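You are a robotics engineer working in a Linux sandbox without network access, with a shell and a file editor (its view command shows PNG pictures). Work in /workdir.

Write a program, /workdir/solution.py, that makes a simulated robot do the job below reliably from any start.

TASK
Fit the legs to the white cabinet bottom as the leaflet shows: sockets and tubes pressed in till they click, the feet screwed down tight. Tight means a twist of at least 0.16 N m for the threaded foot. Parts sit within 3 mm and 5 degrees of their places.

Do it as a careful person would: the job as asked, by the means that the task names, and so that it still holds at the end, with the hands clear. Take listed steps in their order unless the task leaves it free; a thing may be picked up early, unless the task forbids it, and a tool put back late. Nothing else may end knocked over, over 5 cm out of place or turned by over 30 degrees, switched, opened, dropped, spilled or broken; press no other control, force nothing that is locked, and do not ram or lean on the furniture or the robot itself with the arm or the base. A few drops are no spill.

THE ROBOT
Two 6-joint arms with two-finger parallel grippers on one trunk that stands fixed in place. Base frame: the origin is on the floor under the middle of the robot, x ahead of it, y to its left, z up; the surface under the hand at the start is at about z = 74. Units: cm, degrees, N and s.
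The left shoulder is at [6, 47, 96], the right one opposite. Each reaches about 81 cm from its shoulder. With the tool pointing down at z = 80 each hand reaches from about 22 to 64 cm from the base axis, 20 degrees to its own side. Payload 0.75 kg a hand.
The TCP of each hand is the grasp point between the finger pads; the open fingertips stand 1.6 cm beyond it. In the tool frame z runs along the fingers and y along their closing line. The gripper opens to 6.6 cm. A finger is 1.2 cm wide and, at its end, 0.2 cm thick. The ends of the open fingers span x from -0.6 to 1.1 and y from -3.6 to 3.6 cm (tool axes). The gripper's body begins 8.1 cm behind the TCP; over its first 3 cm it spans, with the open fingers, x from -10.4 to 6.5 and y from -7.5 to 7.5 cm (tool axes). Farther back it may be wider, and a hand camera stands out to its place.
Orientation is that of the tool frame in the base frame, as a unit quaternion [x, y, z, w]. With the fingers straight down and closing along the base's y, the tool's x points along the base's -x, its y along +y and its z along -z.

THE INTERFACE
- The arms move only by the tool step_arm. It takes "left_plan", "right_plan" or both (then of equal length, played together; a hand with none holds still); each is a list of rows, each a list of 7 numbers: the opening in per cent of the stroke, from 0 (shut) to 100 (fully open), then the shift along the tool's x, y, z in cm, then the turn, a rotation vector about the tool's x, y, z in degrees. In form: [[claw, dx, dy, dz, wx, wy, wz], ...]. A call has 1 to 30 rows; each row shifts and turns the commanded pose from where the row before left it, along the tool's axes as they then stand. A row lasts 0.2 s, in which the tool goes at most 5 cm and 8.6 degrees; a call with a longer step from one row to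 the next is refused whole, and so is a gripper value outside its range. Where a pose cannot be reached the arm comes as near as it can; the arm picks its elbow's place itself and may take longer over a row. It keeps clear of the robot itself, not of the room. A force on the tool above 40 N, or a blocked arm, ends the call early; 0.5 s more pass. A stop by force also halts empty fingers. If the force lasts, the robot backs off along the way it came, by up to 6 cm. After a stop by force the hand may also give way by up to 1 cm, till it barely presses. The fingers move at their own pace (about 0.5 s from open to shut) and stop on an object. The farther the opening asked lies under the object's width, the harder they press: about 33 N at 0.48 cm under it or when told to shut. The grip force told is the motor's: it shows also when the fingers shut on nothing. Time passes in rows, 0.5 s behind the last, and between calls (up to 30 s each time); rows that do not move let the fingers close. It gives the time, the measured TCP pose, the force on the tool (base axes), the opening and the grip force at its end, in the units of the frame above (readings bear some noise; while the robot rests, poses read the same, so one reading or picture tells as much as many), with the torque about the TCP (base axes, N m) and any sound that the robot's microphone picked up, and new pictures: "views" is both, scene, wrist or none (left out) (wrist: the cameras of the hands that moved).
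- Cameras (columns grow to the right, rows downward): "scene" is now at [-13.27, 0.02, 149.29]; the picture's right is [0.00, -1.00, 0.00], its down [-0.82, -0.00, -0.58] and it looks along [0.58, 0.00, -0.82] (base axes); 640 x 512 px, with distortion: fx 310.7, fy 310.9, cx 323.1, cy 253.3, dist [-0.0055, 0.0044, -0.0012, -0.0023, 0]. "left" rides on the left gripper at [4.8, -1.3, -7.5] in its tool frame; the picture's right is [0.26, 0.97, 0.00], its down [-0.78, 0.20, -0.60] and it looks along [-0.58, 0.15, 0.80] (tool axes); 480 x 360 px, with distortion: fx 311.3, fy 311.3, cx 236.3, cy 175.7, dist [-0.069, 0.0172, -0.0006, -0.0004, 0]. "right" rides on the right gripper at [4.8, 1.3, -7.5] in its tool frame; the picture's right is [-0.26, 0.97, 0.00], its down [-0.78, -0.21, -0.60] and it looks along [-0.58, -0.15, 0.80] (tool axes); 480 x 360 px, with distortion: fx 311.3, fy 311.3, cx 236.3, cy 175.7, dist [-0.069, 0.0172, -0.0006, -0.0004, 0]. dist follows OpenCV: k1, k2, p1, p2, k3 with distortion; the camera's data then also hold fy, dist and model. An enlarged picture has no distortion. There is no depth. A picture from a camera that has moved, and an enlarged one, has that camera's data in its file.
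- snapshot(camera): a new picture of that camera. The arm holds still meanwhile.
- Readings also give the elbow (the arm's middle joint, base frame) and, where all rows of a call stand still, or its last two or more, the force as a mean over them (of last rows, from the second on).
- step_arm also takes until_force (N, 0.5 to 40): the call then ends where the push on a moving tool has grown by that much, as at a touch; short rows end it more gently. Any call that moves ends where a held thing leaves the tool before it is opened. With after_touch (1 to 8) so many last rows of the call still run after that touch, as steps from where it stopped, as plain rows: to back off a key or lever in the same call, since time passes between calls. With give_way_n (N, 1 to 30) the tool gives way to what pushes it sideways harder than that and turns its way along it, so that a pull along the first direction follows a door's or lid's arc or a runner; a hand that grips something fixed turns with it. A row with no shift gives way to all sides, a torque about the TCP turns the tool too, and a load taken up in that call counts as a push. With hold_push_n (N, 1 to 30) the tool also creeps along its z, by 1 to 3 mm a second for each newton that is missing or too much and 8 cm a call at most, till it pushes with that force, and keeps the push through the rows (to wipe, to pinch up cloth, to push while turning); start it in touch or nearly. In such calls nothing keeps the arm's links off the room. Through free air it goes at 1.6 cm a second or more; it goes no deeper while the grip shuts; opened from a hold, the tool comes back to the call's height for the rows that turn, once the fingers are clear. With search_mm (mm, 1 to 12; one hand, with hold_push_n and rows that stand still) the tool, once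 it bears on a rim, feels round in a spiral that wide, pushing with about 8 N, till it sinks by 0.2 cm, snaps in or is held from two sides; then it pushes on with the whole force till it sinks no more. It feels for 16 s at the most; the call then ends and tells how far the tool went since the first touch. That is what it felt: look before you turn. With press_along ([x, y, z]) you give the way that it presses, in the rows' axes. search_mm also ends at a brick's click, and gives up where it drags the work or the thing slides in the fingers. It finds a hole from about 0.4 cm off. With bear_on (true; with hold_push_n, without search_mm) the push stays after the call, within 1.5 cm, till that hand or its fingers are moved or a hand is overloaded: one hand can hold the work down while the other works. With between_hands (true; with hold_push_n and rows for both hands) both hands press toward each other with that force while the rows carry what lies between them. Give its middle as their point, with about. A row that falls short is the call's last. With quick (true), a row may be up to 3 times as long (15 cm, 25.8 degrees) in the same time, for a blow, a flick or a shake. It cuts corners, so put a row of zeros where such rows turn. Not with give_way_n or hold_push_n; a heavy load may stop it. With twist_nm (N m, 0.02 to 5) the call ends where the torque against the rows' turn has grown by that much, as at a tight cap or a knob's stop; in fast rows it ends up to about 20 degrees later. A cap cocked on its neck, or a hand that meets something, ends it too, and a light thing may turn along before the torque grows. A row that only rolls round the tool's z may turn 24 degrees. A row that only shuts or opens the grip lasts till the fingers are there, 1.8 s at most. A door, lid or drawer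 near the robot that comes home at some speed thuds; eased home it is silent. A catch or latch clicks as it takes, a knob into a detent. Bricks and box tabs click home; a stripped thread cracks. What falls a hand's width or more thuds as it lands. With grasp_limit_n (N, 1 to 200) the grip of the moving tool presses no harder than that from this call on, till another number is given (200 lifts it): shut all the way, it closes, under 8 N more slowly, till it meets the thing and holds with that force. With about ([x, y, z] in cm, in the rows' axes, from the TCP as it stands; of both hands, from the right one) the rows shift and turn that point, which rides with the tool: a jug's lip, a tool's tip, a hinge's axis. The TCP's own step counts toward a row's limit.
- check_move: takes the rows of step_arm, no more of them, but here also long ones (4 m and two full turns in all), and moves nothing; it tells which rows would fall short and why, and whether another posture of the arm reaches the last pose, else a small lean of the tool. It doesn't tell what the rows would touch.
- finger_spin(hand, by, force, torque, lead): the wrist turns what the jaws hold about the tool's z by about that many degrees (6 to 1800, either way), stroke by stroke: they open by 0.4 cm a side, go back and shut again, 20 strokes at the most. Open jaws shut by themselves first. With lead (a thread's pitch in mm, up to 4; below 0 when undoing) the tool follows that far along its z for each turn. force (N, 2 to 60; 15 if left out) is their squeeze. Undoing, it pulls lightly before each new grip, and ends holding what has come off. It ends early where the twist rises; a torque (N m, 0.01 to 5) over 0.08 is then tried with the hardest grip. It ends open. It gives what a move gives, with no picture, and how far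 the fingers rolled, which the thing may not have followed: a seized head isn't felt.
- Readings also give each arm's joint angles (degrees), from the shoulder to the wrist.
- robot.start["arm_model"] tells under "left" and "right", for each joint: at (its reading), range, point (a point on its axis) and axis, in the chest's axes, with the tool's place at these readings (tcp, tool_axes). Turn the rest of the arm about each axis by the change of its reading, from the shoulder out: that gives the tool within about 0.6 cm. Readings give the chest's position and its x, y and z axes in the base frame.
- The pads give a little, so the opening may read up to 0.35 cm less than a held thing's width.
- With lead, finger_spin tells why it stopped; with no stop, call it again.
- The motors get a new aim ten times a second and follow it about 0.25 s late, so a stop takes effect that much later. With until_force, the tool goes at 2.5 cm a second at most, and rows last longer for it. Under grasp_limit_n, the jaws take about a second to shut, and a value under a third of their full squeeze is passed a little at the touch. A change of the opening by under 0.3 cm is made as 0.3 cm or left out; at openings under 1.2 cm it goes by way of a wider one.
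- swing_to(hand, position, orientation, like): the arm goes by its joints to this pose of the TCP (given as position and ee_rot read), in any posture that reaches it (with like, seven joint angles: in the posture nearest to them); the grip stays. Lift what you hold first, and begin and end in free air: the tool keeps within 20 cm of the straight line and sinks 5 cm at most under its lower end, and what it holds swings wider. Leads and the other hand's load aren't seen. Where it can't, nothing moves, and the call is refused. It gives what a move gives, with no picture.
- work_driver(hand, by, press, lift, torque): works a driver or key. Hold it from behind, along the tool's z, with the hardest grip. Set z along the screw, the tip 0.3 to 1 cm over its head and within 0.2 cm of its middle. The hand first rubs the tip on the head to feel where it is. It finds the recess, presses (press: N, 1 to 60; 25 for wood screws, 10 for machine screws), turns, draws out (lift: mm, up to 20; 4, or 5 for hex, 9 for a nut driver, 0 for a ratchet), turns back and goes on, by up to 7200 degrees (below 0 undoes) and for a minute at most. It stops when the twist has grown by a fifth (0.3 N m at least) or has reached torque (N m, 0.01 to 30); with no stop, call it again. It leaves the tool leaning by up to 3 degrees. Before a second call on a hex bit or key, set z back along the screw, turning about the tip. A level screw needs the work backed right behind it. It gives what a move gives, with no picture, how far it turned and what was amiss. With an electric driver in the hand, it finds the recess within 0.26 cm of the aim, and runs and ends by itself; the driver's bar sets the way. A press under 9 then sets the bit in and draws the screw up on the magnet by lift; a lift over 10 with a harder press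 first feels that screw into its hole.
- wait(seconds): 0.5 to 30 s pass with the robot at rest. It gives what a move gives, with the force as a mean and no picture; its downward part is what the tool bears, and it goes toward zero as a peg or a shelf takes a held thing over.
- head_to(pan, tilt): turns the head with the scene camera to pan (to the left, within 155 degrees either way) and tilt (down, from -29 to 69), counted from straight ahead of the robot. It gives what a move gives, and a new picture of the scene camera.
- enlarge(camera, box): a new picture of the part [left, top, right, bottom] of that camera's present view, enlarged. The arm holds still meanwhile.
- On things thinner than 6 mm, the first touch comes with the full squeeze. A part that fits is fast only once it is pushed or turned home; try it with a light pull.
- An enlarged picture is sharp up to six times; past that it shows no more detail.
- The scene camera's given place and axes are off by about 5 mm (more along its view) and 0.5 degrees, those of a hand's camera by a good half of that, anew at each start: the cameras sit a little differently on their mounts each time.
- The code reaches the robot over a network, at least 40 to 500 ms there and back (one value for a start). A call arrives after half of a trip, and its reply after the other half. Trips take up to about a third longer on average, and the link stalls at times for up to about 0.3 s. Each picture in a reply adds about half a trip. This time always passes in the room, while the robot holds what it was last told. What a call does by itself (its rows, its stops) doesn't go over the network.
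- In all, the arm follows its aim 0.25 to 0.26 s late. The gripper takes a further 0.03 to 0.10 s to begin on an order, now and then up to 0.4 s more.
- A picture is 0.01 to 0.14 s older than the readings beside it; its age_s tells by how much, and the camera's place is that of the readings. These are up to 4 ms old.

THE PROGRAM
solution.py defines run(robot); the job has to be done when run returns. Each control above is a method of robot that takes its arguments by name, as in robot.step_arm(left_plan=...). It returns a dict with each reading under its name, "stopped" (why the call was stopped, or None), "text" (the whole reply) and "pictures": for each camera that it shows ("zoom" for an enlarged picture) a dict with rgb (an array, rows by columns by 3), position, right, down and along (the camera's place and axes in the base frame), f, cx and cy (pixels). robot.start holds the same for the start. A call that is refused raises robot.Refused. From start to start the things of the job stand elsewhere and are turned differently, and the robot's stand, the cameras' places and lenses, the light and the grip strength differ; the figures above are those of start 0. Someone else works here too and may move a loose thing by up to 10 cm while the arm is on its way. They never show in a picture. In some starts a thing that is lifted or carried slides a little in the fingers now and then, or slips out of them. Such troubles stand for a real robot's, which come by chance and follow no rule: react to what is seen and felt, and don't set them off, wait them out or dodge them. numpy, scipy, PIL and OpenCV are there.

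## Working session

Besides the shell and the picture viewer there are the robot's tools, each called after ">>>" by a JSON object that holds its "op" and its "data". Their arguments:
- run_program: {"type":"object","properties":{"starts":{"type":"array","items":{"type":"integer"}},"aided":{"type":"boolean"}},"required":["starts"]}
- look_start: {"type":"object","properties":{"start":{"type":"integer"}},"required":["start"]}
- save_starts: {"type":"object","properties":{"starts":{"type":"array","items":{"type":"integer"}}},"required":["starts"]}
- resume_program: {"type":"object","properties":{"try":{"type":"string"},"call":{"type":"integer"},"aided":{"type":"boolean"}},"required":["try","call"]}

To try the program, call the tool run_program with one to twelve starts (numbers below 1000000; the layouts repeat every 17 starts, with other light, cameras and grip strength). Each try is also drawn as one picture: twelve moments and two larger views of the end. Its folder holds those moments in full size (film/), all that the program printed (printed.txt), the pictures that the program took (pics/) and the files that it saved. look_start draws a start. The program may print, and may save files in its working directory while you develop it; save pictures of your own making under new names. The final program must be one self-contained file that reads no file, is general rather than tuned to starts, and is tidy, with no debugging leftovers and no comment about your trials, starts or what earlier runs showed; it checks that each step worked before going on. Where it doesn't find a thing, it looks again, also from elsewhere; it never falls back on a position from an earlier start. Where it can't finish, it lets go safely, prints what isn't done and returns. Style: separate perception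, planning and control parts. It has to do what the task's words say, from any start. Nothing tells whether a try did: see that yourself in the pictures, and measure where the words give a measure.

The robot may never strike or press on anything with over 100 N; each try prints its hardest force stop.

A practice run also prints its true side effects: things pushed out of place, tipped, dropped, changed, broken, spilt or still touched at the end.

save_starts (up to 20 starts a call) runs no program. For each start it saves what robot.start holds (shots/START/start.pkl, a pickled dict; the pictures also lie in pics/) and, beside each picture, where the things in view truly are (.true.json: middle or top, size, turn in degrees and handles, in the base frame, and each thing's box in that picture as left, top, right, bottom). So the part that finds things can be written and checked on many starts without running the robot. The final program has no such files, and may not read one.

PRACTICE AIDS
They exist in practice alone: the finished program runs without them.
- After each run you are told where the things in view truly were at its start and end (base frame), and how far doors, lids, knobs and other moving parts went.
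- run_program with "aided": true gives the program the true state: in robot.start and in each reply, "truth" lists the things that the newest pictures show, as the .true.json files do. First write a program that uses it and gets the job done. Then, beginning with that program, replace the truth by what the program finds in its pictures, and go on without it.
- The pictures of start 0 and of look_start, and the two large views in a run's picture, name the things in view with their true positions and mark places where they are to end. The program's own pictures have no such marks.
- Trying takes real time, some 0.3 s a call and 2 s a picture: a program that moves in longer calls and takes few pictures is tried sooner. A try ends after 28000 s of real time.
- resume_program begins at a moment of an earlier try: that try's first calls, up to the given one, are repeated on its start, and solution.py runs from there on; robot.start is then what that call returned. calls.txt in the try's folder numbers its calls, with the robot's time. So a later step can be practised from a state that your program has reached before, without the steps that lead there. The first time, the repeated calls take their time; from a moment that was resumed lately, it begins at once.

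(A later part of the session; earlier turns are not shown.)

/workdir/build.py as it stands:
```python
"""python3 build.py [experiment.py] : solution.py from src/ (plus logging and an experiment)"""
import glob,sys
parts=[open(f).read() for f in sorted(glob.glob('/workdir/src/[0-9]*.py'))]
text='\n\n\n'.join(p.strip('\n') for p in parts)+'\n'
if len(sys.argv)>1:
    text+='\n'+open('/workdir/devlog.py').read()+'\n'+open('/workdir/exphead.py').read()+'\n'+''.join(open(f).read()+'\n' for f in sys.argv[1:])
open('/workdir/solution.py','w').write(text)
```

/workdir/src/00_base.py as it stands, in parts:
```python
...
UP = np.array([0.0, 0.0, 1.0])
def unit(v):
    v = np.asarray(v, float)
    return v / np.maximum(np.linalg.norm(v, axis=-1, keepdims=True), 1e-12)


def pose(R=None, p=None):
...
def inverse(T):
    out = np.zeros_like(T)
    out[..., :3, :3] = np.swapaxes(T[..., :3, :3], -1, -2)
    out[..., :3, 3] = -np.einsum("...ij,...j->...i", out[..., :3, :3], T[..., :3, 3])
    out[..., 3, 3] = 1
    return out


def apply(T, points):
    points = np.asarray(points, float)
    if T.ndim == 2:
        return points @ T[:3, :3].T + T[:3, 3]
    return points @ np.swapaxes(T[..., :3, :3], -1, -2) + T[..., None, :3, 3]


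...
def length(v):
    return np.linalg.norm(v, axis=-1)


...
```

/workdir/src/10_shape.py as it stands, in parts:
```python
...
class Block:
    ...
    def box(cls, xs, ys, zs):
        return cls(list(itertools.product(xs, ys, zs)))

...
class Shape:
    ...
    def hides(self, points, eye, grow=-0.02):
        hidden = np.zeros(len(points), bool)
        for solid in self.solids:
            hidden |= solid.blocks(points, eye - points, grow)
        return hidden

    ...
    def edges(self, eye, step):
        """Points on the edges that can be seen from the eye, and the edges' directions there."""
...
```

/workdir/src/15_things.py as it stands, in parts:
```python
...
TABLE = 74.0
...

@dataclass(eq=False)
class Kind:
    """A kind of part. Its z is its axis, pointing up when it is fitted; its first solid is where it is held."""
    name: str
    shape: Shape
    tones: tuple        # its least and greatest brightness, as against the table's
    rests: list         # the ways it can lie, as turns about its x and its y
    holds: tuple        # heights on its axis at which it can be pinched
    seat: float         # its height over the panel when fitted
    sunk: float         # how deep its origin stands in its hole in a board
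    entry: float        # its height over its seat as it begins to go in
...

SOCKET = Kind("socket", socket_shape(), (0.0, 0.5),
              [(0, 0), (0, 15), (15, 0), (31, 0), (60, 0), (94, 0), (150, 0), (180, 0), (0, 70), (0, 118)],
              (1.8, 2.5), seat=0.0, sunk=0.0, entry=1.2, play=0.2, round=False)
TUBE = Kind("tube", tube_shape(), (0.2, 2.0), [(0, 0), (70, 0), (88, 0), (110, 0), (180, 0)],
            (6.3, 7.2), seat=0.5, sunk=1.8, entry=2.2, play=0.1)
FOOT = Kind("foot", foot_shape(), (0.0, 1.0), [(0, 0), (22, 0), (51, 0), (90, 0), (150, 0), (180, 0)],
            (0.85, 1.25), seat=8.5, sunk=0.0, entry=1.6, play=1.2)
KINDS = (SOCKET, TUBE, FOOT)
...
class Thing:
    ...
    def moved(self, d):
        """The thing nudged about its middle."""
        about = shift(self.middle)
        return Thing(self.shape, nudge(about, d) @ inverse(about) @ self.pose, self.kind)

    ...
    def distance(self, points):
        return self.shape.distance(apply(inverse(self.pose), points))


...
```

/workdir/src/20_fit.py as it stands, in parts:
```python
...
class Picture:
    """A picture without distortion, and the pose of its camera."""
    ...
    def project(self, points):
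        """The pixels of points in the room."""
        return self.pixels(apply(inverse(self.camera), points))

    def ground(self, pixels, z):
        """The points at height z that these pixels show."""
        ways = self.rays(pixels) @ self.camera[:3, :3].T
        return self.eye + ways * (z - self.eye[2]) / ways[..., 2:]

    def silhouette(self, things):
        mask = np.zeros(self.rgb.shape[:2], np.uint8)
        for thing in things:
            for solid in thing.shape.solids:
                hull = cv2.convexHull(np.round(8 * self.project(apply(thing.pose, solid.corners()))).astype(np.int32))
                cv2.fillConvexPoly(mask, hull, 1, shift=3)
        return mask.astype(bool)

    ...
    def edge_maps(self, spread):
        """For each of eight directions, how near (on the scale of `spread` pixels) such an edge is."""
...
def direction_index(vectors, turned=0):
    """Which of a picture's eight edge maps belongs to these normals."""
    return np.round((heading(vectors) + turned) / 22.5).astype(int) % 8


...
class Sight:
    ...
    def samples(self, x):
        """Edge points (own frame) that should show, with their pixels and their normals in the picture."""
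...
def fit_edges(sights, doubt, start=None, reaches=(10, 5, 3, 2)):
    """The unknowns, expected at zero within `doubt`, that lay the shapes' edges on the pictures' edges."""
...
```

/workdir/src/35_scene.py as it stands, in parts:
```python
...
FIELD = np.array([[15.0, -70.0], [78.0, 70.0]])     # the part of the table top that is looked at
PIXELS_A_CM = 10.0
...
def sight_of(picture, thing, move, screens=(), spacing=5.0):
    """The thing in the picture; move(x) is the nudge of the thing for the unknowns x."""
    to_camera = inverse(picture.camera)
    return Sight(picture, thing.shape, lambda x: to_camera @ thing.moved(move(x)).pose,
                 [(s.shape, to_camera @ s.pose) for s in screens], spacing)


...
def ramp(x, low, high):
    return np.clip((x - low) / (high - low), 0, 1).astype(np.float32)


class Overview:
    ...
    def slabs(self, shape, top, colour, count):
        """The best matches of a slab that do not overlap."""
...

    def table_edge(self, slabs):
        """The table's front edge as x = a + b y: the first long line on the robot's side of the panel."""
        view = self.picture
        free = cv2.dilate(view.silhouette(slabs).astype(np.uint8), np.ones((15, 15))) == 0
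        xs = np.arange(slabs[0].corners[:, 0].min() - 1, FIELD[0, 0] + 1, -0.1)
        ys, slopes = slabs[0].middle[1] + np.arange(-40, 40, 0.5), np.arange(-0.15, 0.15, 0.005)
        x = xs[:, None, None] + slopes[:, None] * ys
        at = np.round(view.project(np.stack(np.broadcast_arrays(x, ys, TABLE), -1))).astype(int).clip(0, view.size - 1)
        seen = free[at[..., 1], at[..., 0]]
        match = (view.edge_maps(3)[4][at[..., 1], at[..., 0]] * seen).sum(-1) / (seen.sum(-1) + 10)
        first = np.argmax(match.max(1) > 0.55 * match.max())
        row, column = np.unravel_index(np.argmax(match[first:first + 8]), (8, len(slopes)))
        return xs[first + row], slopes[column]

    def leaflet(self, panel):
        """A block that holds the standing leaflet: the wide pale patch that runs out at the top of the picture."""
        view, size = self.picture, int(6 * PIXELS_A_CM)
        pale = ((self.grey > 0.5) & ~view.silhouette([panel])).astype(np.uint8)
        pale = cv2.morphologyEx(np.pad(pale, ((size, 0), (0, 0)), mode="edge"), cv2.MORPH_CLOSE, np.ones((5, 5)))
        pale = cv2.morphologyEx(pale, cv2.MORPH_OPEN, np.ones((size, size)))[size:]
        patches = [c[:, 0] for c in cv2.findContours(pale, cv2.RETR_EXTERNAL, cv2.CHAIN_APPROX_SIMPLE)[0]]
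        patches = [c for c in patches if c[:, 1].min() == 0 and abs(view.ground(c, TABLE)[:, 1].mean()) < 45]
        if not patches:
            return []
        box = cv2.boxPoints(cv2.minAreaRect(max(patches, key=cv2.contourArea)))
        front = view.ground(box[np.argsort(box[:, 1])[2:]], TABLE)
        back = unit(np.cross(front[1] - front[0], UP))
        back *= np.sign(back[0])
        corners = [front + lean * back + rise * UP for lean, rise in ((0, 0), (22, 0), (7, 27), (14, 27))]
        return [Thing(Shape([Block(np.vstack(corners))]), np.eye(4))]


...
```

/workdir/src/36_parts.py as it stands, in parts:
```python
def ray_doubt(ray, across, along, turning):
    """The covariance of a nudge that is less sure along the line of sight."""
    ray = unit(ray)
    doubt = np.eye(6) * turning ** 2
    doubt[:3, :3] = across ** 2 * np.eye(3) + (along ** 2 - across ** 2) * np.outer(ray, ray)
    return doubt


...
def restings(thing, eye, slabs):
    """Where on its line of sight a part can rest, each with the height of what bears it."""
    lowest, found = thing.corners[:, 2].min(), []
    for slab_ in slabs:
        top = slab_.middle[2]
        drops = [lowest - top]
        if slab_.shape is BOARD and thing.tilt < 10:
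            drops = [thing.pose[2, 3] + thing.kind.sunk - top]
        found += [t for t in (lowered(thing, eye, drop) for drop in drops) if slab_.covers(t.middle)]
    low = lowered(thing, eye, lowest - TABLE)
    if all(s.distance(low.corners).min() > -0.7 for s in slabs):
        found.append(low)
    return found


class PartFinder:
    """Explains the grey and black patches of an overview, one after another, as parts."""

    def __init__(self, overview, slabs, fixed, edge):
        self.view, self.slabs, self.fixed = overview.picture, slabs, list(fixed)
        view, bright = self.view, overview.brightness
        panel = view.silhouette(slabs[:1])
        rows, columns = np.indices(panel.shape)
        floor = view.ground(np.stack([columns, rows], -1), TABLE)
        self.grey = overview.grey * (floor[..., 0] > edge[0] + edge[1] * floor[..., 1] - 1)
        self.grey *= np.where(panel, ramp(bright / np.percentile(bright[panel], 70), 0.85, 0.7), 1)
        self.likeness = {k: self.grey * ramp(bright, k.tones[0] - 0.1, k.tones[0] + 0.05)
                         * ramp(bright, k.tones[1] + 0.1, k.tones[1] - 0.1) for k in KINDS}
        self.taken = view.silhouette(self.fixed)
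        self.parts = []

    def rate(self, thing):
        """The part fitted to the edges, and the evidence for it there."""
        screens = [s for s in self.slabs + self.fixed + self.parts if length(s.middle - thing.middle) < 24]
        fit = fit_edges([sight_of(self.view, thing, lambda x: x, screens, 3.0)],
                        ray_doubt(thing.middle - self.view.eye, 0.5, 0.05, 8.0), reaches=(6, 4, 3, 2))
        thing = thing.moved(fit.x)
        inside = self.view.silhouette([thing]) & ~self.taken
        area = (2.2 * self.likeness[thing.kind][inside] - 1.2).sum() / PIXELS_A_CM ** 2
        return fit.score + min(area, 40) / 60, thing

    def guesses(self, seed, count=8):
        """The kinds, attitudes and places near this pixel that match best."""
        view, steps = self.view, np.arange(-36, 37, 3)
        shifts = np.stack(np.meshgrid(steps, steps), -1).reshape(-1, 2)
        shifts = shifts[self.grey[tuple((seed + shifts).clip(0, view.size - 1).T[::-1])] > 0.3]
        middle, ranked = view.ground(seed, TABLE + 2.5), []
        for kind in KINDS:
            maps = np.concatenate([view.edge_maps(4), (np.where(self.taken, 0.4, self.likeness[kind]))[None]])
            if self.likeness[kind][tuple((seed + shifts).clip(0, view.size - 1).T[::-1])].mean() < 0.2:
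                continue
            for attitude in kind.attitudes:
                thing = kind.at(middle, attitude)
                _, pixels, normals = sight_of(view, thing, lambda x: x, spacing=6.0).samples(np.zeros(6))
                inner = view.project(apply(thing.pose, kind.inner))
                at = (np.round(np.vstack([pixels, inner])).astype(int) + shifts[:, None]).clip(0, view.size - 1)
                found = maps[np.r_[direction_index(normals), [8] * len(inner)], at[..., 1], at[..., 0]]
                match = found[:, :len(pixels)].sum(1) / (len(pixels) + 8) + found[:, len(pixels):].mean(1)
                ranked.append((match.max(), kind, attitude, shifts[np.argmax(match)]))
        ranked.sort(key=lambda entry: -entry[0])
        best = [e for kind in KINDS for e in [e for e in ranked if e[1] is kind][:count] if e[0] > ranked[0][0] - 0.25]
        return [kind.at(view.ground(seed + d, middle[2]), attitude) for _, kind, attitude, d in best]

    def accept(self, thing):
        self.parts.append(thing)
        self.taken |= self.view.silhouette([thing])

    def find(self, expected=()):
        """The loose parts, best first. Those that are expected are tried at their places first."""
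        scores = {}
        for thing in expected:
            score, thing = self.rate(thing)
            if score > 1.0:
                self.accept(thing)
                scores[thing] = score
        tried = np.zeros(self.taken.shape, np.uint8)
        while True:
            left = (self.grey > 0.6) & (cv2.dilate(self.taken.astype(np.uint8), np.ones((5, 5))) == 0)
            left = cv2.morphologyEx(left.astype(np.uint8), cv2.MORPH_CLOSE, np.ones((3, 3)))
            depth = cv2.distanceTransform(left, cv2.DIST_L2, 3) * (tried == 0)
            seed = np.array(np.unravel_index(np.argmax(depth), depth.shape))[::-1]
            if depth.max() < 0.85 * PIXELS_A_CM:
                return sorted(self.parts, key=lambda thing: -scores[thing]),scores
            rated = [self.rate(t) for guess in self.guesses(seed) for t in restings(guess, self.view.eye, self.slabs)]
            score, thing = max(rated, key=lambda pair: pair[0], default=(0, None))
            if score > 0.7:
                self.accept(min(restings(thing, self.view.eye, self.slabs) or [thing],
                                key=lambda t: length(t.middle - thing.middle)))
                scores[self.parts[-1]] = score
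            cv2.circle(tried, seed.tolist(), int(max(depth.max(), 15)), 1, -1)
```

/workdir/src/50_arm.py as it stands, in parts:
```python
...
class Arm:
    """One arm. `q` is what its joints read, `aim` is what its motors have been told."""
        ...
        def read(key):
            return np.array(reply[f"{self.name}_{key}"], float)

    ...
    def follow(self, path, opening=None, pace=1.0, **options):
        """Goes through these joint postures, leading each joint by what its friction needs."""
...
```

View /workdir/v/a.png

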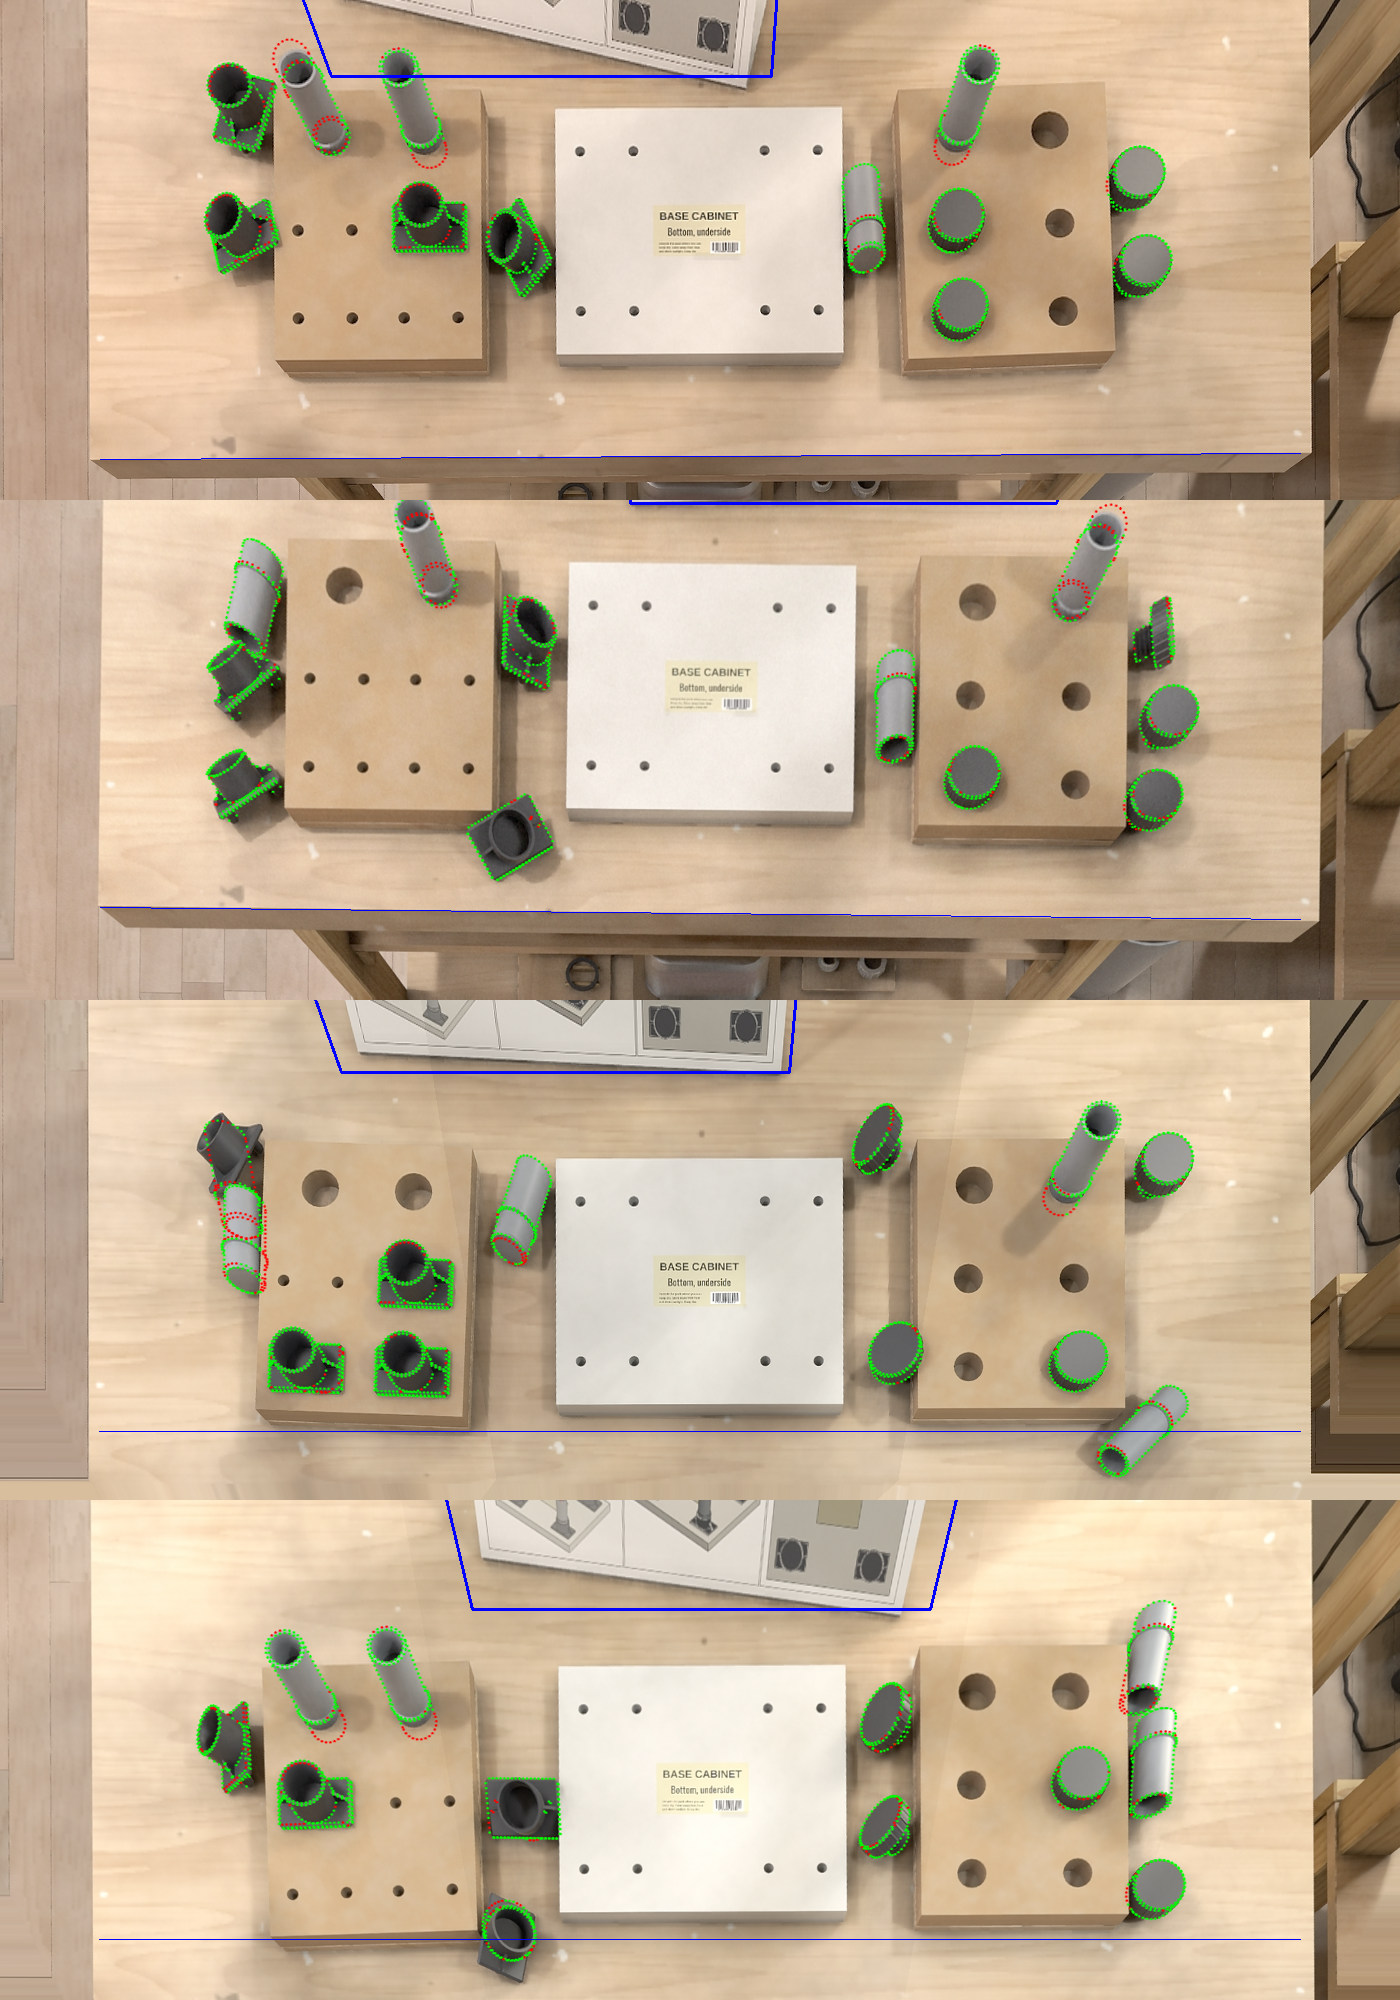

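```bash
cd /workdir && python3 - <<'EOF'
s=open('src/35_scene.py').read()
a=s.index('    def table_edge'); b=s.index('    def leaflet')
s=s[:a]+'''    def table_edge(self, slabs, outward):
        """The first long line beyond the slabs in this direction, as (n, d): the table is where n . p < d."""
        view, outward = self.picture, np.array(outward, float)
        along = np.cross(outward, UP)
        free = cv2.dilate(view.silhouette(slabs).astype(np.uint8), np.ones((25, 25))) == 0
        centre = np.r_[slabs[0].middle[:2], TABLE]
        reach = (slabs[0].corners - centre) @ outward
        outs = np.arange(reach.max() + 1, 80, 0.1)
        runs, slopes = np.arange(-1, 1, 0.02) * (45 if outward[0] else 18), np.arange(-0.15, 0.15, 0.005)
        points = centre + (outs[:, None, None] + slopes[:, None] * runs)[..., None] * outward + runs[:, None] * along
        at = np.round(view.project(points)).astype(int)
        seen = view.inside(at)
        at = at.clip(0, view.size - 1)
        seen &= free[at[..., 1], at[..., 0]]
        strength = view.edge_maps(3)[4 if outward[0] else 0][at[..., 1], at[..., 0]]
        match = (strength * seen).sum(-1) / (seen.sum(-1) + 25)
        if match.max() < 0.3:
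            return outward, (np.c_[FIELD, [0, 0]] @ outward).max()
        first = np.argmax(match.max(1) > max(0.3, 0.6 * match.max()))
        row, column = np.unravel_index(np.argmax(match[first:first + 8]), (8, len(slopes)))
        normal = unit(outward - slopes[column] * along)
        return normal, normal @ (centre + outs[first + row] * outward)

    def table(self, slabs):
        return Table([self.table_edge(slabs, outward) for outward in ((-1, 0, 0), (0, 1, 0), (0, -1, 0))])

'''+s[b:]
s=s.replace('''        box = cv2.boxPoints(cv2.minAreaRect(max(patches, key=cv2.contourArea)))
        front = view.ground(box[np.argsort(box[:, 1])[2:]], TABLE)
        back = unit(np.cross(front[1] - front[0], UP))
        back *= np.sign(back[0])
        corners = [front + lean * back + rise * UP for lean, rise in ((0, 0), (22, 0), (7, 27), (14, 27))]
''','''        base = view.ground(cv2.convexHull(max(patches, key=cv2.contourArea))[:, 0], TABLE)
        corners = [base + step for step in ((-1, 0, 0), (20, 0, 0), (7, 0, 27), (14, 0, 27))]
''')
open('src/35_scene.py','w').write(s)

s=open('src/15_things.py').read()
s=s.replace("(0.0, 0.5),","(0.0, 0.7),")
s=s.replace("[(0, 0), (0, 15), (15, 0), (31, 0), (60, 0), (94, 0), (150, 0), (180, 0), (0, 70), (0, 118)]","[(0, 0), (0, 15), (15, 0), (31, 0), (60, 0), (94, 0), (180, 0), (0, 70), (0, 118)]")
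s=s.replace("(90, 0), (150, 0), (180, 0)]","(90, 0), (180, 0)]").replace("[(0, 0), (70, 0), (88, 0), (110, 0), (180, 0)]","[(0, 0), (88, 0), (180, 0)]")
s+='''

@dataclass
class Table:
    edges: list

    def inside(self, points):
        """How far these points lie inside the table's edges."""
        return np.min([limit - points @ normal for normal, limit in self.edges], axis=0)
'''
open('src/15_things.py','w').write(s)

s=open('src/36_parts.py').read()
s=s.replace("if all(s.distance(low.corners).min() > -0.7 for s in slabs):","if all(s.distance(apply(low.pose, low.kind.inner)).min() > -0.6 for s in slabs):")
a=s.index('class PartFinder')
s=s[:a]+'''class PartFinder:
    """Explains the grey and black patches of an overview, one after another, as parts."""

    SURE, LIKELY = 1.05, 0.65

    def __init__(self, overview, slabs, fixed, table):
        self.view, self.slabs, self.fixed = overview.picture, slabs, list(fixed)
        view, bright = self.view, overview.brightness
        panel = view.silhouette(slabs[:1])
        rows, columns = np.indices(panel.shape)
        self.grey = overview.grey * (table.inside(view.ground(np.stack([columns, rows], -1), TABLE + 1)) > -1)
        self.grey *= np.where(panel, ramp(bright / np.percentile(bright[panel], 70), 0.85, 0.7), 1)
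        self.likeness = {k: self.grey * ramp(bright, k.tones[0] - 0.1, k.tones[0] + 0.05)
                         * ramp(bright, k.tones[1] + 0.1, k.tones[1] - 0.1) for k in KINDS}
        self.taken = view.silhouette(self.fixed)
        self.scores = {}

    def rate(self, thing):
        """The evidence for a part after it is fitted to the edges, and the part so fitted."""
        view = self.view
        screens = [s for s in self.slabs + self.fixed if length(s.middle - thing.middle) < 24]
        sight = sight_of(view, thing, lambda x: x, screens, 3.0)
        fit = fit_edges([sight], ray_doubt(thing.middle - view.eye, 0.5, 0.05, 8.0), reaches=(6, 4, 3, 2))
        thing, support = thing.moved(fit.x), sight.support(fit.x)
        gain = 2.2 * self.likeness[thing.kind] - 1.2
        for screen in screens:
            to_screen = inverse(screen.pose)
            if screen.shape.hides(apply(to_screen @ thing.pose, thing.kind.inner), apply(to_screen, view.eye)).sum() > 2:
                gain = np.where(view.silhouette([screen]), gain.clip(min=-0.2), gain)
        area = gain[view.silhouette([thing]) & ~self.taken].sum() / PIXELS_A_CM ** 2
        return 1.2 * support.sum() / (len(support) + 35) + min(area, 40) / 60 - 0.1 * (thing.tilt > 110), thing

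    def guesses(self, seed, count=7):
        """The kinds, attitudes and places near this pixel that match best."""
        view, steps = self.view, np.arange(-39, 40, 3)
        shifts = np.stack(np.meshgrid(steps, steps), -1).reshape(-1, 2)
        near = tuple((seed + shifts).clip(0, view.size - 1).T[::-1])
        shifts = shifts[self.grey[near] > 0.3]
        middle, ranked = view.ground(seed, TABLE + 2.5), []
        for kind in KINDS:
            if self.likeness[kind][near].sum() < 0.2 * len(shifts):
                continue
            maps = np.concatenate([view.edge_maps(4), (np.where(self.taken, 0.4, self.likeness[kind]))[None]])
            for attitude in kind.attitudes:
                thing = kind.at(middle, attitude)
                inner = apply(thing.pose, kind.inner)
                inner = view.project(inner[inner[:, 2] > thing.pose[2, 3] + kind.sunk] if thing.tilt < 1 else inner)
                _, pixels, normals = sight_of(view, thing, lambda x: x, spacing=6.0).samples(np.zeros(6))
                at = (np.round(np.vstack([pixels, inner])).astype(int) + shifts[:, None]).clip(0, view.size - 1)
                found = maps[np.r_[direction_index(normals), [8] * len(inner)], at[..., 1], at[..., 0]]
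                match = found[:, :len(pixels)].sum(1) / (len(pixels) + 12) + found[:, len(pixels):].mean(1)
                ranked.append((match.max() + 0.08 * (thing.tilt < 1), kind, attitude, shifts[np.argmax(match)]))
        ranked.sort(key=lambda entry: -entry[0])
        best = [e for kind in KINDS for e in [e for e in ranked if e[1] is kind][:count] if e[0] > ranked[0][0] - 0.3]
        return [kind.at(view.ground(seed + d, middle[2]), attitude) for _, kind, attitude, d in best]

    def accept(self, score, thing):
        thing = min(restings(thing, self.view.eye, self.slabs) or [thing], key=lambda t: length(t.middle - thing.middle))
        self.scores[thing] = score
        self.taken |= self.view.silhouette([thing])

    def explain(self, least):
        tried = np.zeros(self.taken.shape, np.uint8)
        while True:
            left = (self.grey > 0.6) & (cv2.dilate(self.taken.astype(np.uint8), np.ones((5, 5))) == 0)
            left = cv2.morphologyEx(left.astype(np.uint8), cv2.MORPH_CLOSE, np.ones((3, 3)))
            depth = cv2.distanceTransform(left, cv2.DIST_L2, 3) * (tried == 0)
            seed = np.array(np.unravel_index(np.argmax(depth), depth.shape))[::-1]
            if depth.max() < 0.85 * PIXELS_A_CM:
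                return
            rated = [self.rate(t) for guess in self.guesses(seed) for t in restings(guess, self.view.eye, self.slabs)]
            score, thing = max(rated, key=lambda pair: pair[0], default=(0, None))
            if score > least:
                self.accept(score, thing)
            cv2.circle(tried, seed.tolist(), int(max(depth.max(), 15 if score > least else 30)), 1, -1)

    def find(self, expected=()):
        """The loose parts, best first. Those that are expected are tried at their places first."""
        for score, thing in map(self.rate, expected):
            if score > self.SURE:
                self.accept(score, thing)
        self.explain(self.SURE)
        self.explain(self.LIKELY)
        return sorted(self.scores, key=lambda thing: -self.scores[thing])
'''
open('src/36_parts.py','w').write(s)
EOF
cat > exp/e17.py <<'EOF'
def go(robot):
    for h in ('left','right'):
        A=Arm(robot,h); r=A.follow([[-25,-16,110,0,86,0]],pace=1.3)
    r=robot.head_to(pan=0,tilt=52); p=Picture.of(r['pictures']['scene'])
    (l,t),(r_,b)=p.project([(80,0,74),(16,0,74)])
    (l,_),(r_,_)=p.project([(30,66,74),(30,-66,74)])
    h=b-t; w=h*1.25
    print(l,r_,t,b,w)
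    for u in np.linspace(max(l,0),min(r_,639)-w,3 if (r_-l)<2.9*w else 4): robot.enlarge(camera='scene',box=[int(u),int(t),int(u+w),int(b)])
EOF
python3 build.py exp/e17.py
```

```text
(no output)
```

>>> {"op": "run_program", "data": {"starts": [34,35,36,37,38,39,40,41,42], "aided": true}}

```text
start 34: the program ran to its end; ended at 10 s after 6 calls; force stops 0; side effects: none; picture: runs/018_start34/film.png
truly, at the start (base frame, cm): drilled cabinet bottom middle [51.0, 0.0, 74.9], turned -90.0 degrees; leg socket middle [50.4, 44.4, 76.6], turned -75.0 degrees; leg socket middle [50.5, 25.9, 77.4], turned -90.0 degrees; leg socket middle [63.3, 44.5, 76.0], turned -16.0 degrees; leg socket middle [49.6, 17.8, 75.8], turned 26.0 degrees; leg tube middle [59.5, 35.5, 78.9], turned -90.0 degrees; leg tube middle [59.4, -24.8, 78.9], turned -88.0 degrees; leg tube middle [59.5, 26.5, 78.9], turned -90.0 degrees; leg tube middle [52.0, -16.0, 75.8], turned 93.0 degrees; threaded foot middle [50.4, -24.5, 76.6], turned -88.0 degrees; threaded foot middle [46.9, -42.9, 75.5], turned 140.0 degrees; threaded foot middle [41.9, -24.8, 76.6], turned -88.0 degrees; threaded foot middle [55.4, -42.3, 75.5], turned 112.0 degrees; foot board middle [51.1, -29.6, 75.3], turned -88.0 degrees
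truly, at the end (base frame, cm): drilled cabinet bottom middle [51.0, 0.0, 74.9], turned -90.0 degrees; leg socket middle [50.4, 44.4, 76.6], turned -75.0 degrees; leg socket middle [50.5, 25.9, 77.4], turned -90.0 degrees; leg socket middle [63.3, 44.5, 76.0], turned -16.0 degrees; leg socket middle [49.6, 17.8, 75.8], turned 26.0 degrees; leg tube middle [59.5, 35.5, 78.9], turned -90.0 degrees; leg tube middle [59.4, -24.8, 78.9], turned -88.0 degrees; leg tube middle [59.5, 26.5, 78.9], turned -90.0 degrees; leg tube middle [52.0, -16.0, 75.8], turned 93.0 degrees; threaded foot middle [50.4, -24.5, 76.6], turned -88.0 degrees; threaded foot middle [46.9, -42.9, 75.5], turned 140.0 degrees; threaded foot middle [41.9, -24.8, 76.6], turned -88.0 degrees; threaded foot middle [55.4, -42.3, 75.5], turned 112.0 degrees
96.80894831404973 549.6203536554915 185.62304796828283 343.75148093846104 197.66054121272276
real 16.6762113571167

start 35: the program ran to its end; ended at 9 s after 6 calls; force stops 0; side effects: none; picture: runs/018_start35/film.png
truly, at the start (base frame, cm): drilled cabinet bottom middle [46.0, -5.0, 74.9], turned -90.0 degrees; leg socket middle [40.8, 32.0, 77.4], turned -93.0 degrees; leg socket middle [52.5, 40.9, 75.8], turned 130.0 degrees; leg socket middle [32.4, 32.5, 77.4], turned -93.0 degrees; leg socket middle [31.8, 22.3, 77.4], turned -93.0 degrees; leg tube middle [54.9, 13.3, 75.8], turned -13.0 degrees; leg tube middle [62.8, -23.7, 75.8], turned 48.0 degrees; leg tube middle [36.4, 14.2, 75.8], turned -72.0 degrees; leg tube middle [46.3, -22.8, 75.8], turned 116.0 degrees; threaded foot middle [45.5, -30.9, 76.6], turned -90.0 degrees; threaded foot middle [56.5, -49.0, 75.5], turned -88.0 degrees; threaded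 foot middle [37.0, -30.9, 76.6], turned -90.0 degrees; threaded foot middle [37.7, -48.9, 75.8], turned -9.0 degrees; foot board middle [46.0, -36.0, 75.3], turned -90.0 degrees; socket board middle [41.1, 26.9, 75.3], turned -93.0 degrees; leaflet middle [76.5, 6.0, 87.3], turned -79.0 degrees
truly, at the end (base frame, cm): drilled cabinet bottom middle [46.0, -5.0, 74.9], turned -90.0 degrees; leg socket middle [40.8, 32.0, 77.4], turned -93.0 degrees; leg socket middle [52.5, 40.9, 75.8], turned 130.0 degrees; leg socket middle [32.4, 32.5, 77.4], turned -93.0 degrees; leg socket middle [31.8, 22.3, 77.4], turned -93.0 degrees; leg tube middle [54.9, 13.3, 75.8], turned -13.0 degrees; leg tube middle [62.8, -23.7, 75.8], turned 48.0 degrees; leg tube middle [36.4, 14.2, 75.8], turned -72.0 degrees; leg tube middle [46.3, -22.8, 75.8], turned 116.0 degrees; threaded foot middle [45.5, -30.9, 76.6], turned -90.0 degrees; threaded foot middle [56.5, -49.0, 75.5], turned -88.0 degrees; threaded foot middle [37.0, -30.9, 76.6], turned -90.0 degrees; threaded foot middle [37.7, -48.9, 75.8], turned -9.0 degrees; foot board middle [46.0, -36.0, 75.3], turned -90.0 degrees; socket board middle [41.1, 26.9, 75.3], turned -93.0 degrees
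85.53200639392321 560.9307860079107 182.69668927501334 348.69928483565224 207.5032444507986
real 16.78503155708313

start 36: the program ran to its end; ended at 9 s after 6 calls; force stops 0; side effects: none; picture: runs/018_start36/film.png
truly, at the start (base frame, cm): drilled cabinet bottom middle [51.0, 10.0, 74.9], turned -90.0 degrees; leg socket middle [56.5, 55.9, 75.8], turned 65.0 degrees; leg socket middle [50.5, 35.9, 77.4], turned -90.0 degrees; leg socket middle [42.0, 46.1, 77.4], turned -90.0 degrees; leg socket middle [44.6, 54.2, 76.0], turned 6.0 degrees; leg tube middle [59.5, 45.5, 78.9], turned -90.0 degrees; leg tube middle [48.6, -8.1, 75.8], turned 0.0 degrees; leg tube middle [63.3, 28.2, 75.8], turned -14.0 degrees; leg tube middle [59.5, -25.5, 78.9], turned -90.0 degrees; threaded foot middle [51.9, -33.6, 75.5], turned 89.0 degrees; threaded foot middle [58.6, -34.3, 75.5], turned 173.0 degrees; threaded foot middle [60.0, -9.0, 75.8], turned -122.0 degrees; threaded foot middle [42.0, -26.1, 76.6], turned -90.0 degrees; foot board middle [51.0, -21.0, 75.3], turned -90.0 degrees; socket board middle [51.0, 41.0, 75.3], turned -90.0 degrees
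truly, at the end (base frame, cm): drilled cabinet bottom middle [51.0, 10.0, 74.9], turned -90.0 degrees; leg socket middle [56.5, 55.9, 75.8], turned 65.0 degrees; leg socket middle [50.5, 35.9, 77.4], turned -90.0 degrees; leg socket middle [42.0, 46.1, 77.4], turned -90.0 degrees; leg socket middle [44.6, 54.2, 76.0], turned 6.0 degrees; leg tube middle [59.5, 45.5, 78.9], turned -90.0 degrees; leg tube middle [48.6, -8.1, 75.8], turned 0.0 degrees; leg tube middle [63.3, 28.2, 75.8], turned -14.0 degrees; leg tube middle [59.5, -25.5, 78.9], turned -90.0 degrees; threaded foot middle [51.9, -33.6, 75.5], turned 89.0 degrees; threaded foot middle [58.6, -34.3, 75.5], turned 173.0 degrees; threaded foot middle [60.0, -9.0, 75.8], turned -122.0 degrees; threaded foot middle [42.0, -26.1, 76.6], turned -90.0 degrees; socket board middle [51.0, 41.0, 75.3], turned -90.0 degrees
75.92663535636754 569.4772455811514 179.36493150130175 351.68685393730385 215.40240304500261
real 15.061437129974365

start 37: the program ran to its end; ended at 10 s after 6 calls; force stops 0; side effects: none; picture: runs/018_start37/film.png
truly, at the start (base frame, cm): drilled cabinet bottom middle [43.7, 1.6, 74.9], turned 1.0 degrees; leg socket middle [59.8, 22.9, 75.8], turned 23.0 degrees; leg socket middle [50.4, 21.7, 75.8], turned -162.0 degrees; leg socket middle [52.0, 51.1, 75.8], turned -78.0 degrees; leg socket middle [35.6, 21.5, 75.8], turned 44.0 degrees; leg tube middle [55.7, 41.0, 78.9], turned -88.0 degrees; leg tube middle [56.0, -22.6, 78.9], turned -91.0 degrees; leg tube middle [58.6, 48.3, 75.8], turned -104.0 degrees; leg tube middle [54.8, -39.3, 75.8], turned 177.0 degrees; threaded foot middle [47.0, -21.9, 76.6], turned -91.0 degrees; threaded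 foot middle [33.0, -40.0, 75.8], turned 163.0 degrees; threaded foot middle [41.5, -14.0, 75.8], turned -91.0 degrees; threaded foot middle [42.5, -39.1, 75.8], turned -84.0 degrees; foot board middle [47.4, -27.0, 75.3], turned -91.0 degrees
truly, at the end (base frame, cm): drilled cabinet bottom middle [43.7, 1.6, 74.9], turned 1.0 degrees; leg socket middle [59.8, 22.9, 75.8], turned 23.0 degrees; leg socket middle [50.4, 21.7, 75.8], turned -162.0 degrees; leg socket middle [52.0, 51.1, 75.8], turned -78.0 degrees; leg socket middle [35.6, 21.5, 75.8], turned 44.0 degrees; leg tube middle [55.7, 41.0, 78.9], turned -88.0 degrees; leg tube middle [56.0, -22.6, 78.9], turned -91.0 degrees; leg tube middle [58.6, 48.3, 75.8], turned -104.0 degrees; leg tube middle [54.8, -39.3, 75.8], turned 177.0 degrees; threaded foot middle [47.0, -21.9, 76.6], turned -91.0 degrees; threaded foot middle [33.0, -40.0, 75.8], turned 163.0 degrees; threaded foot middle [41.5, -14.0, 75.8], turned -91.0 degrees; threaded foot middle [42.5, -39.1, 75.8], turned -84.0 degrees; socket board middle [47.3, 36.1, 75.3], turned -88.0 degrees
101.84582469148495 544.4411500609781 187.63244732085823 342.1893064287184 193.1960738848252
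real 12.260501861572266

start 38: the program ran to its end; ended at 8 s after 6 calls; force stops 0; side effects: none; picture: runs/018_start38/film.png
truly, at the start (base frame, cm): drilled cabinet bottom middle [45.9, -4.6, 74.9], turned -88.0 degrees; leg socket middle [40.8, 33.5, 77.4], turned -92.0 degrees; leg socket middle [52.6, 14.5, 75.8], turned -153.0 degrees; leg socket middle [32.3, 33.9, 77.4], turned -92.0 degrees; leg socket middle [36.6, 15.2, 75.8], turned -1.0 degrees; leg tube middle [62.9, 43.7, 75.9], turned -153.0 degrees; leg tube middle [51.1, -23.3, 75.9], turned 76.0 degrees; leg tube middle [41.1, -23.0, 75.9], turned 90.0 degrees; threaded foot middle [38.8, -49.8, 75.8], turned 147.0 degrees; threaded foot middle [42.4, -41.5, 76.6], turned -89.0 degrees; threaded foot middle [33.2, -23.4, 75.8], turned 155.0 degrees; threaded foot middle [49.8, -49.4, 75.8], turned -148.0 degrees; foot board middle [42.8, -36.3, 75.3], turned -89.0 degrees; socket board middle [41.1, 28.4, 75.3], turned -92.0 degrees; leaflet middle [76.8, 4.1, 87.3], turned -104.0 degrees
truly, at the end (base frame, cm): drilled cabinet bottom middle [45.9, -4.6, 74.9], turned -88.0 degrees; leg socket middle [40.8, 33.5, 77.4], turned -92.0 degrees; leg socket middle [52.6, 14.5, 75.8], turned -153.0 degrees; leg socket middle [32.3, 33.9, 77.4], turned -92.0 degrees; leg socket middle [36.6, 15.2, 75.8], turned -1.0 degrees; leg tube middle [62.9, 43.7, 75.9], turned -153.0 degrees; leg tube middle [51.1, -23.3, 75.9], turned 76.0 degrees; leg tube middle [50.3, 42.0, 75.8], turned 49.0 degrees; leg tube middle [41.1, -23.0, 75.9], turned 90.0 degrees; threaded foot middle [38.8, -49.8, 75.8], turned 147.0 degrees; threaded foot middle [42.4, -41.5,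 76.6], turned -89.0 degrees; threaded foot middle [33.2, -23.4, 75.8], turned 155.0 degrees; threaded foot middle [49.8, -49.4, 75.8], turned -148.0 degrees; foot board middle [42.8, -36.3, 75.3], turned -89.0 degrees; socket board middle [41.1, 28.4, 75.3], turned -92.0 degrees
63.20277615924863 582.9192327080998 175.8694366550455 357.3303114964685 226.82609355177874
real 15.627329111099243

start 39: the program ran to its end; ended at 10 s after 6 calls; force stops 0; side effects: none; picture: runs/018_start39/film.png
truly, at the start (base frame, cm): drilled cabinet bottom middle [56.0, 0.0, 74.9], turned -90.0 degrees; leg socket middle [56.1, 45.7, 75.8], turned -49.0 degrees; leg socket middle [60.4, 17.9, 75.8], turned -2.0 degrees; leg socket middle [45.7, 45.6, 75.8], turned 124.0 degrees; leg socket middle [41.1, 19.3, 75.8], turned 122.0 degrees; leg tube middle [64.1, 44.7, 75.8], turned 166.0 degrees; leg tube middle [54.3, -17.9, 75.8], turned -179.0 degrees; leg tube middle [64.5, 26.5, 78.9], turned -90.0 degrees; leg tube middle [63.7, -34.6, 78.9], turned -90.0 degrees; threaded foot middle [61.2, -43.0, 75.8], turned 2.0 degrees; threaded foot middle [45.1, -42.9, 75.5], turned -18.0 degrees; threaded foot middle [46.2, -25.0, 76.6], turned -90.0 degrees; threaded foot middle [53.2, -44.4, 75.5], turned 85.0 degrees; foot board middle [55.2, -30.1, 75.3], turned -90.0 degrees; socket board middle [56.0, 31.0, 75.3], turned -90.0 degrees
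truly, at the end (base frame, cm): drilled cabinet bottom middle [56.0, 0.0, 74.9], turned -90.0 degrees; leg socket middle [56.1, 45.7, 75.8], turned -49.0 degrees; leg socket middle [60.4, 17.9, 75.8], turned -2.0 degrees; leg socket middle [45.7, 45.6, 75.8], turned 124.0 degrees; leg socket middle [41.1, 19.3, 75.8], turned 122.0 degrees; leg tube middle [64.1, 44.7, 75.8], turned 166.0 degrees; leg tube middle [54.3, -17.9, 75.8], turned -179.0 degrees; leg tube middle [64.5, 26.5, 78.9], turned -90.0 degrees; leg tube middle [63.7, -34.6, 78.9], turned -90.0 degrees; threaded foot middle [61.2, -43.0, 75.8], turned 2.0 degrees; threaded foot middle [45.1, -42.9, 75.5], turned -18.0 degrees; threaded foot middle [46.2, -25.0, 76.6], turned -90.0 degrees; threaded foot middle [53.2, -44.4, 75.5], turned 85.0 degrees
90.17068699580147 556.1209514674267 183.58997049702947 346.24118596524784 203.31401933527297
real 14.35910177230835

start 40: the program ran to its end; ended at 7 s after 6 calls; force stops 0; side effects: none; picture: runs/018_start40/film.png
truly, at the start (base frame, cm): drilled cabinet bottom middle [54.4, -9.8, 74.9], turned -4.0 degrees; leg socket middle [58.6, 41.9, 76.3], turned 1.0 degrees; leg socket middle [60.6, 12.3, 75.8], turned 4.0 degrees; leg socket middle [44.4, 38.8, 75.8], turned 1.0 degrees; leg socket middle [67.7, 11.4, 75.8], turned 137.0 degrees; leg tube middle [46.2, 13.3, 75.9], turned -70.0 degrees; leg tube middle [59.8, -48.9, 75.8], turned -9.0 degrees; leg tube middle [64.5, 21.5, 78.9], turned -90.0 degrees; leg tube middle [64.5, -40.5, 78.9], turned -90.0 degrees; threaded foot middle [55.5, -30.9, 76.6], turned -90.0 degrees; threaded foot middle [55.5, -41.1, 76.6], turned -90.0 degrees; threaded foot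 middle [43.0, -48.6, 75.5], turned 65.0 degrees; threaded foot middle [47.0, -41.1, 76.6], turned -90.0 degrees; foot board middle [56.0, -36.0, 75.3], turned -90.0 degrees
truly, at the end (base frame, cm): drilled cabinet bottom middle [54.4, -9.8, 74.9], turned -4.0 degrees; leg socket middle [58.6, 41.9, 76.3], turned 1.0 degrees; leg socket middle [60.6, 12.3, 75.8], turned 4.0 degrees; leg socket middle [44.4, 38.8, 75.8], turned 1.0 degrees; leg socket middle [67.7, 11.4, 75.8], turned 137.0 degrees; leg tube middle [46.2, 13.3, 75.9], turned -70.0 degrees; leg tube middle [59.8, -48.9, 75.8], turned -9.0 degrees; leg tube middle [64.5, 21.5, 78.9], turned -90.0 degrees; leg tube middle [64.5, -40.5, 78.9], turned -90.0 degrees; threaded foot middle [55.5, -30.9, 76.6], turned -90.0 degrees; threaded foot middle [55.5, -41.1, 76.6], turned -90.0 degrees; threaded foot middle [43.0, -48.6, 75.5], turned 65.0 degrees; threaded foot middle [47.0, -41.1, 76.6], turned -90.0 degrees; foot board middle [56.0, -36.0, 75.3], turned -90.0 degrees
128.47358049351772 517.7264195064823 195.04605110660606 331.0026646858995 169.9457669741168
real 10.933172464370728

start 41: the program ran to its end; ended at 11 s after 6 calls; force stops 0; side effects: none; picture: runs/018_start41/film.png
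truly, at the start (base frame, cm): drilled cabinet bottom middle [46.0, -10.0, 74.9], turned -90.0 degrees; leg socket middle [51.0, 35.3, 75.8], turned 153.0 degrees; leg socket middle [45.5, 15.9, 77.4], turned -90.0 degrees; leg socket middle [36.5, 34.7, 75.8], turned -23.0 degrees; leg socket middle [34.3, 7.3, 76.0], turned 12.0 degrees; leg tube middle [47.7, 8.0, 75.8], turned 170.0 degrees; leg tube middle [49.8, -28.3, 75.8], turned -166.0 degrees; leg tube middle [54.5, 16.5, 78.9], turned -90.0 degrees; leg tube middle [48.0, -53.6, 75.8], turned -2.0 degrees; threaded foot middle [36.0, -54.7, 75.5], turned -144.0 degrees; threaded foot middle [59.6, -28.2, 75.8], turned -120.0 degrees; threaded foot middle [37.0, -35.9, 76.6], turned -90.0 degrees; threaded foot middle [61.9, -49.6, 75.8], turned 9.0 degrees; foot board middle [46.0, -41.0, 75.3], turned -90.0 degrees; socket board middle [46.0, 21.0, 75.3], turned -90.0 degrees; leaflet middle [76.9, 1.8, 87.3], turned -89.0 degrees
truly, at the end (base frame, cm): drilled cabinet bottom middle [46.0, -10.0, 74.9], turned -90.0 degrees; leg socket middle [51.0, 35.3, 75.8], turned 153.0 degrees; leg socket middle [45.5, 15.9, 77.4], turned -90.0 degrees; leg socket middle [36.5, 34.7, 75.8], turned -23.0 degrees; leg socket middle [34.3, 7.3, 76.0], turned 12.0 degrees; leg tube middle [47.7, 8.0, 75.8], turned 170.0 degrees; leg tube middle [49.8, -28.3, 75.8], turned -166.0 degrees; leg tube middle [54.5, 16.5, 78.9], turned -90.0 degrees; leg tube middle [48.0, -53.6, 75.8], turned -2.0 degrees; threaded foot middle [36.0, -54.7, 75.5], turned -144.0 degrees; threaded foot middle [59.6, -28.2, 75.8], turned -120.0 degrees; threaded foot middle [37.0, -35.9, 76.6], turned -90.0 degrees; threaded foot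 middle [61.9, -49.6, 75.8], turned 9.0 degrees; foot board middle [46.0, -41.0, 75.3], turned -90.0 degrees
135.07197645907385 509.9953381989534 197.29017371509622 328.2450251243728 163.6935642615957
real 15.94791316986084

start 42: the program ran to its end; ended at 9 s after 6 calls; force stops 0; side effects: none; picture: runs/018_start42/film.png
truly, at the start (base frame, cm): drilled cabinet bottom middle [46.0, 0.0, 74.9], turned -90.0 degrees; leg socket middle [58.4, 45.7, 75.8], turned 153.0 degrees; leg socket middle [44.9, 27.3, 77.4], turned -92.0 degrees; leg socket middle [36.8, 37.8, 77.4], turned -92.0 degrees; leg socket middle [36.5, 27.6, 77.4], turned -92.0 degrees; leg tube middle [50.0, 44.4, 75.8], turned -86.0 degrees; leg tube middle [31.3, -43.2, 75.8], turned 135.0 degrees; leg tube middle [52.8, 17.4, 75.8], turned -17.0 degrees; leg tube middle [54.5, -35.5, 78.9], turned -90.0 degrees; threaded foot middle [59.2, -17.8, 75.8], turned 165.0 degrees; threaded foot middle [56.8, -45.0, 75.5], turned -55.0 degrees; threaded foot middle [38.4, -19.2, 75.9], turned -115.0 degrees; threaded foot middle [37.0, -36.1, 76.6], turned -90.0 degrees; foot board middle [46.0, -31.0, 75.3], turned -90.0 degrees; socket board middle [45.6, 32.4, 75.3], turned -92.0 degrees
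truly, at the end (base frame, cm): drilled cabinet bottom middle [46.0, 0.0, 74.9], turned -90.0 degrees; leg socket middle [58.4, 45.7, 75.8], turned 153.0 degrees; leg socket middle [44.9, 27.3, 77.4], turned -92.0 degrees; leg socket middle [36.8, 37.8, 77.4], turned -92.0 degrees; leg socket middle [36.5, 27.6, 77.4], turned -92.0 degrees; leg tube middle [50.0, 44.4, 75.8], turned -86.0 degrees; leg tube middle [31.3, -43.2, 75.8], turned 135.0 degrees; leg tube middle [52.8, 17.4, 75.8], turned -17.0 degrees; leg tube middle [54.5, -35.5, 78.9], turned -90.0 degrees; threaded foot middle [59.2, -17.8, 75.8], turned 165.0 degrees; threaded foot middle [56.8, -45.0, 75.5], turned -55.0 degrees; threaded foot middle [38.4, -19.2, 75.9], turned -115.0 degrees; threaded foot middle [37.0, -36.1, 76.6], turned -90.0 degrees; socket board middle [45.6, 32.4, 75.3], turned -92.0 degrees; foot board middle [46.0, -31.0, 75.3], turned -90.0 degrees
133.49230240378424 512.9750890140393 196.37155433905025 328.8565134859043 165.60619893356758
real 13.885424137115479
```

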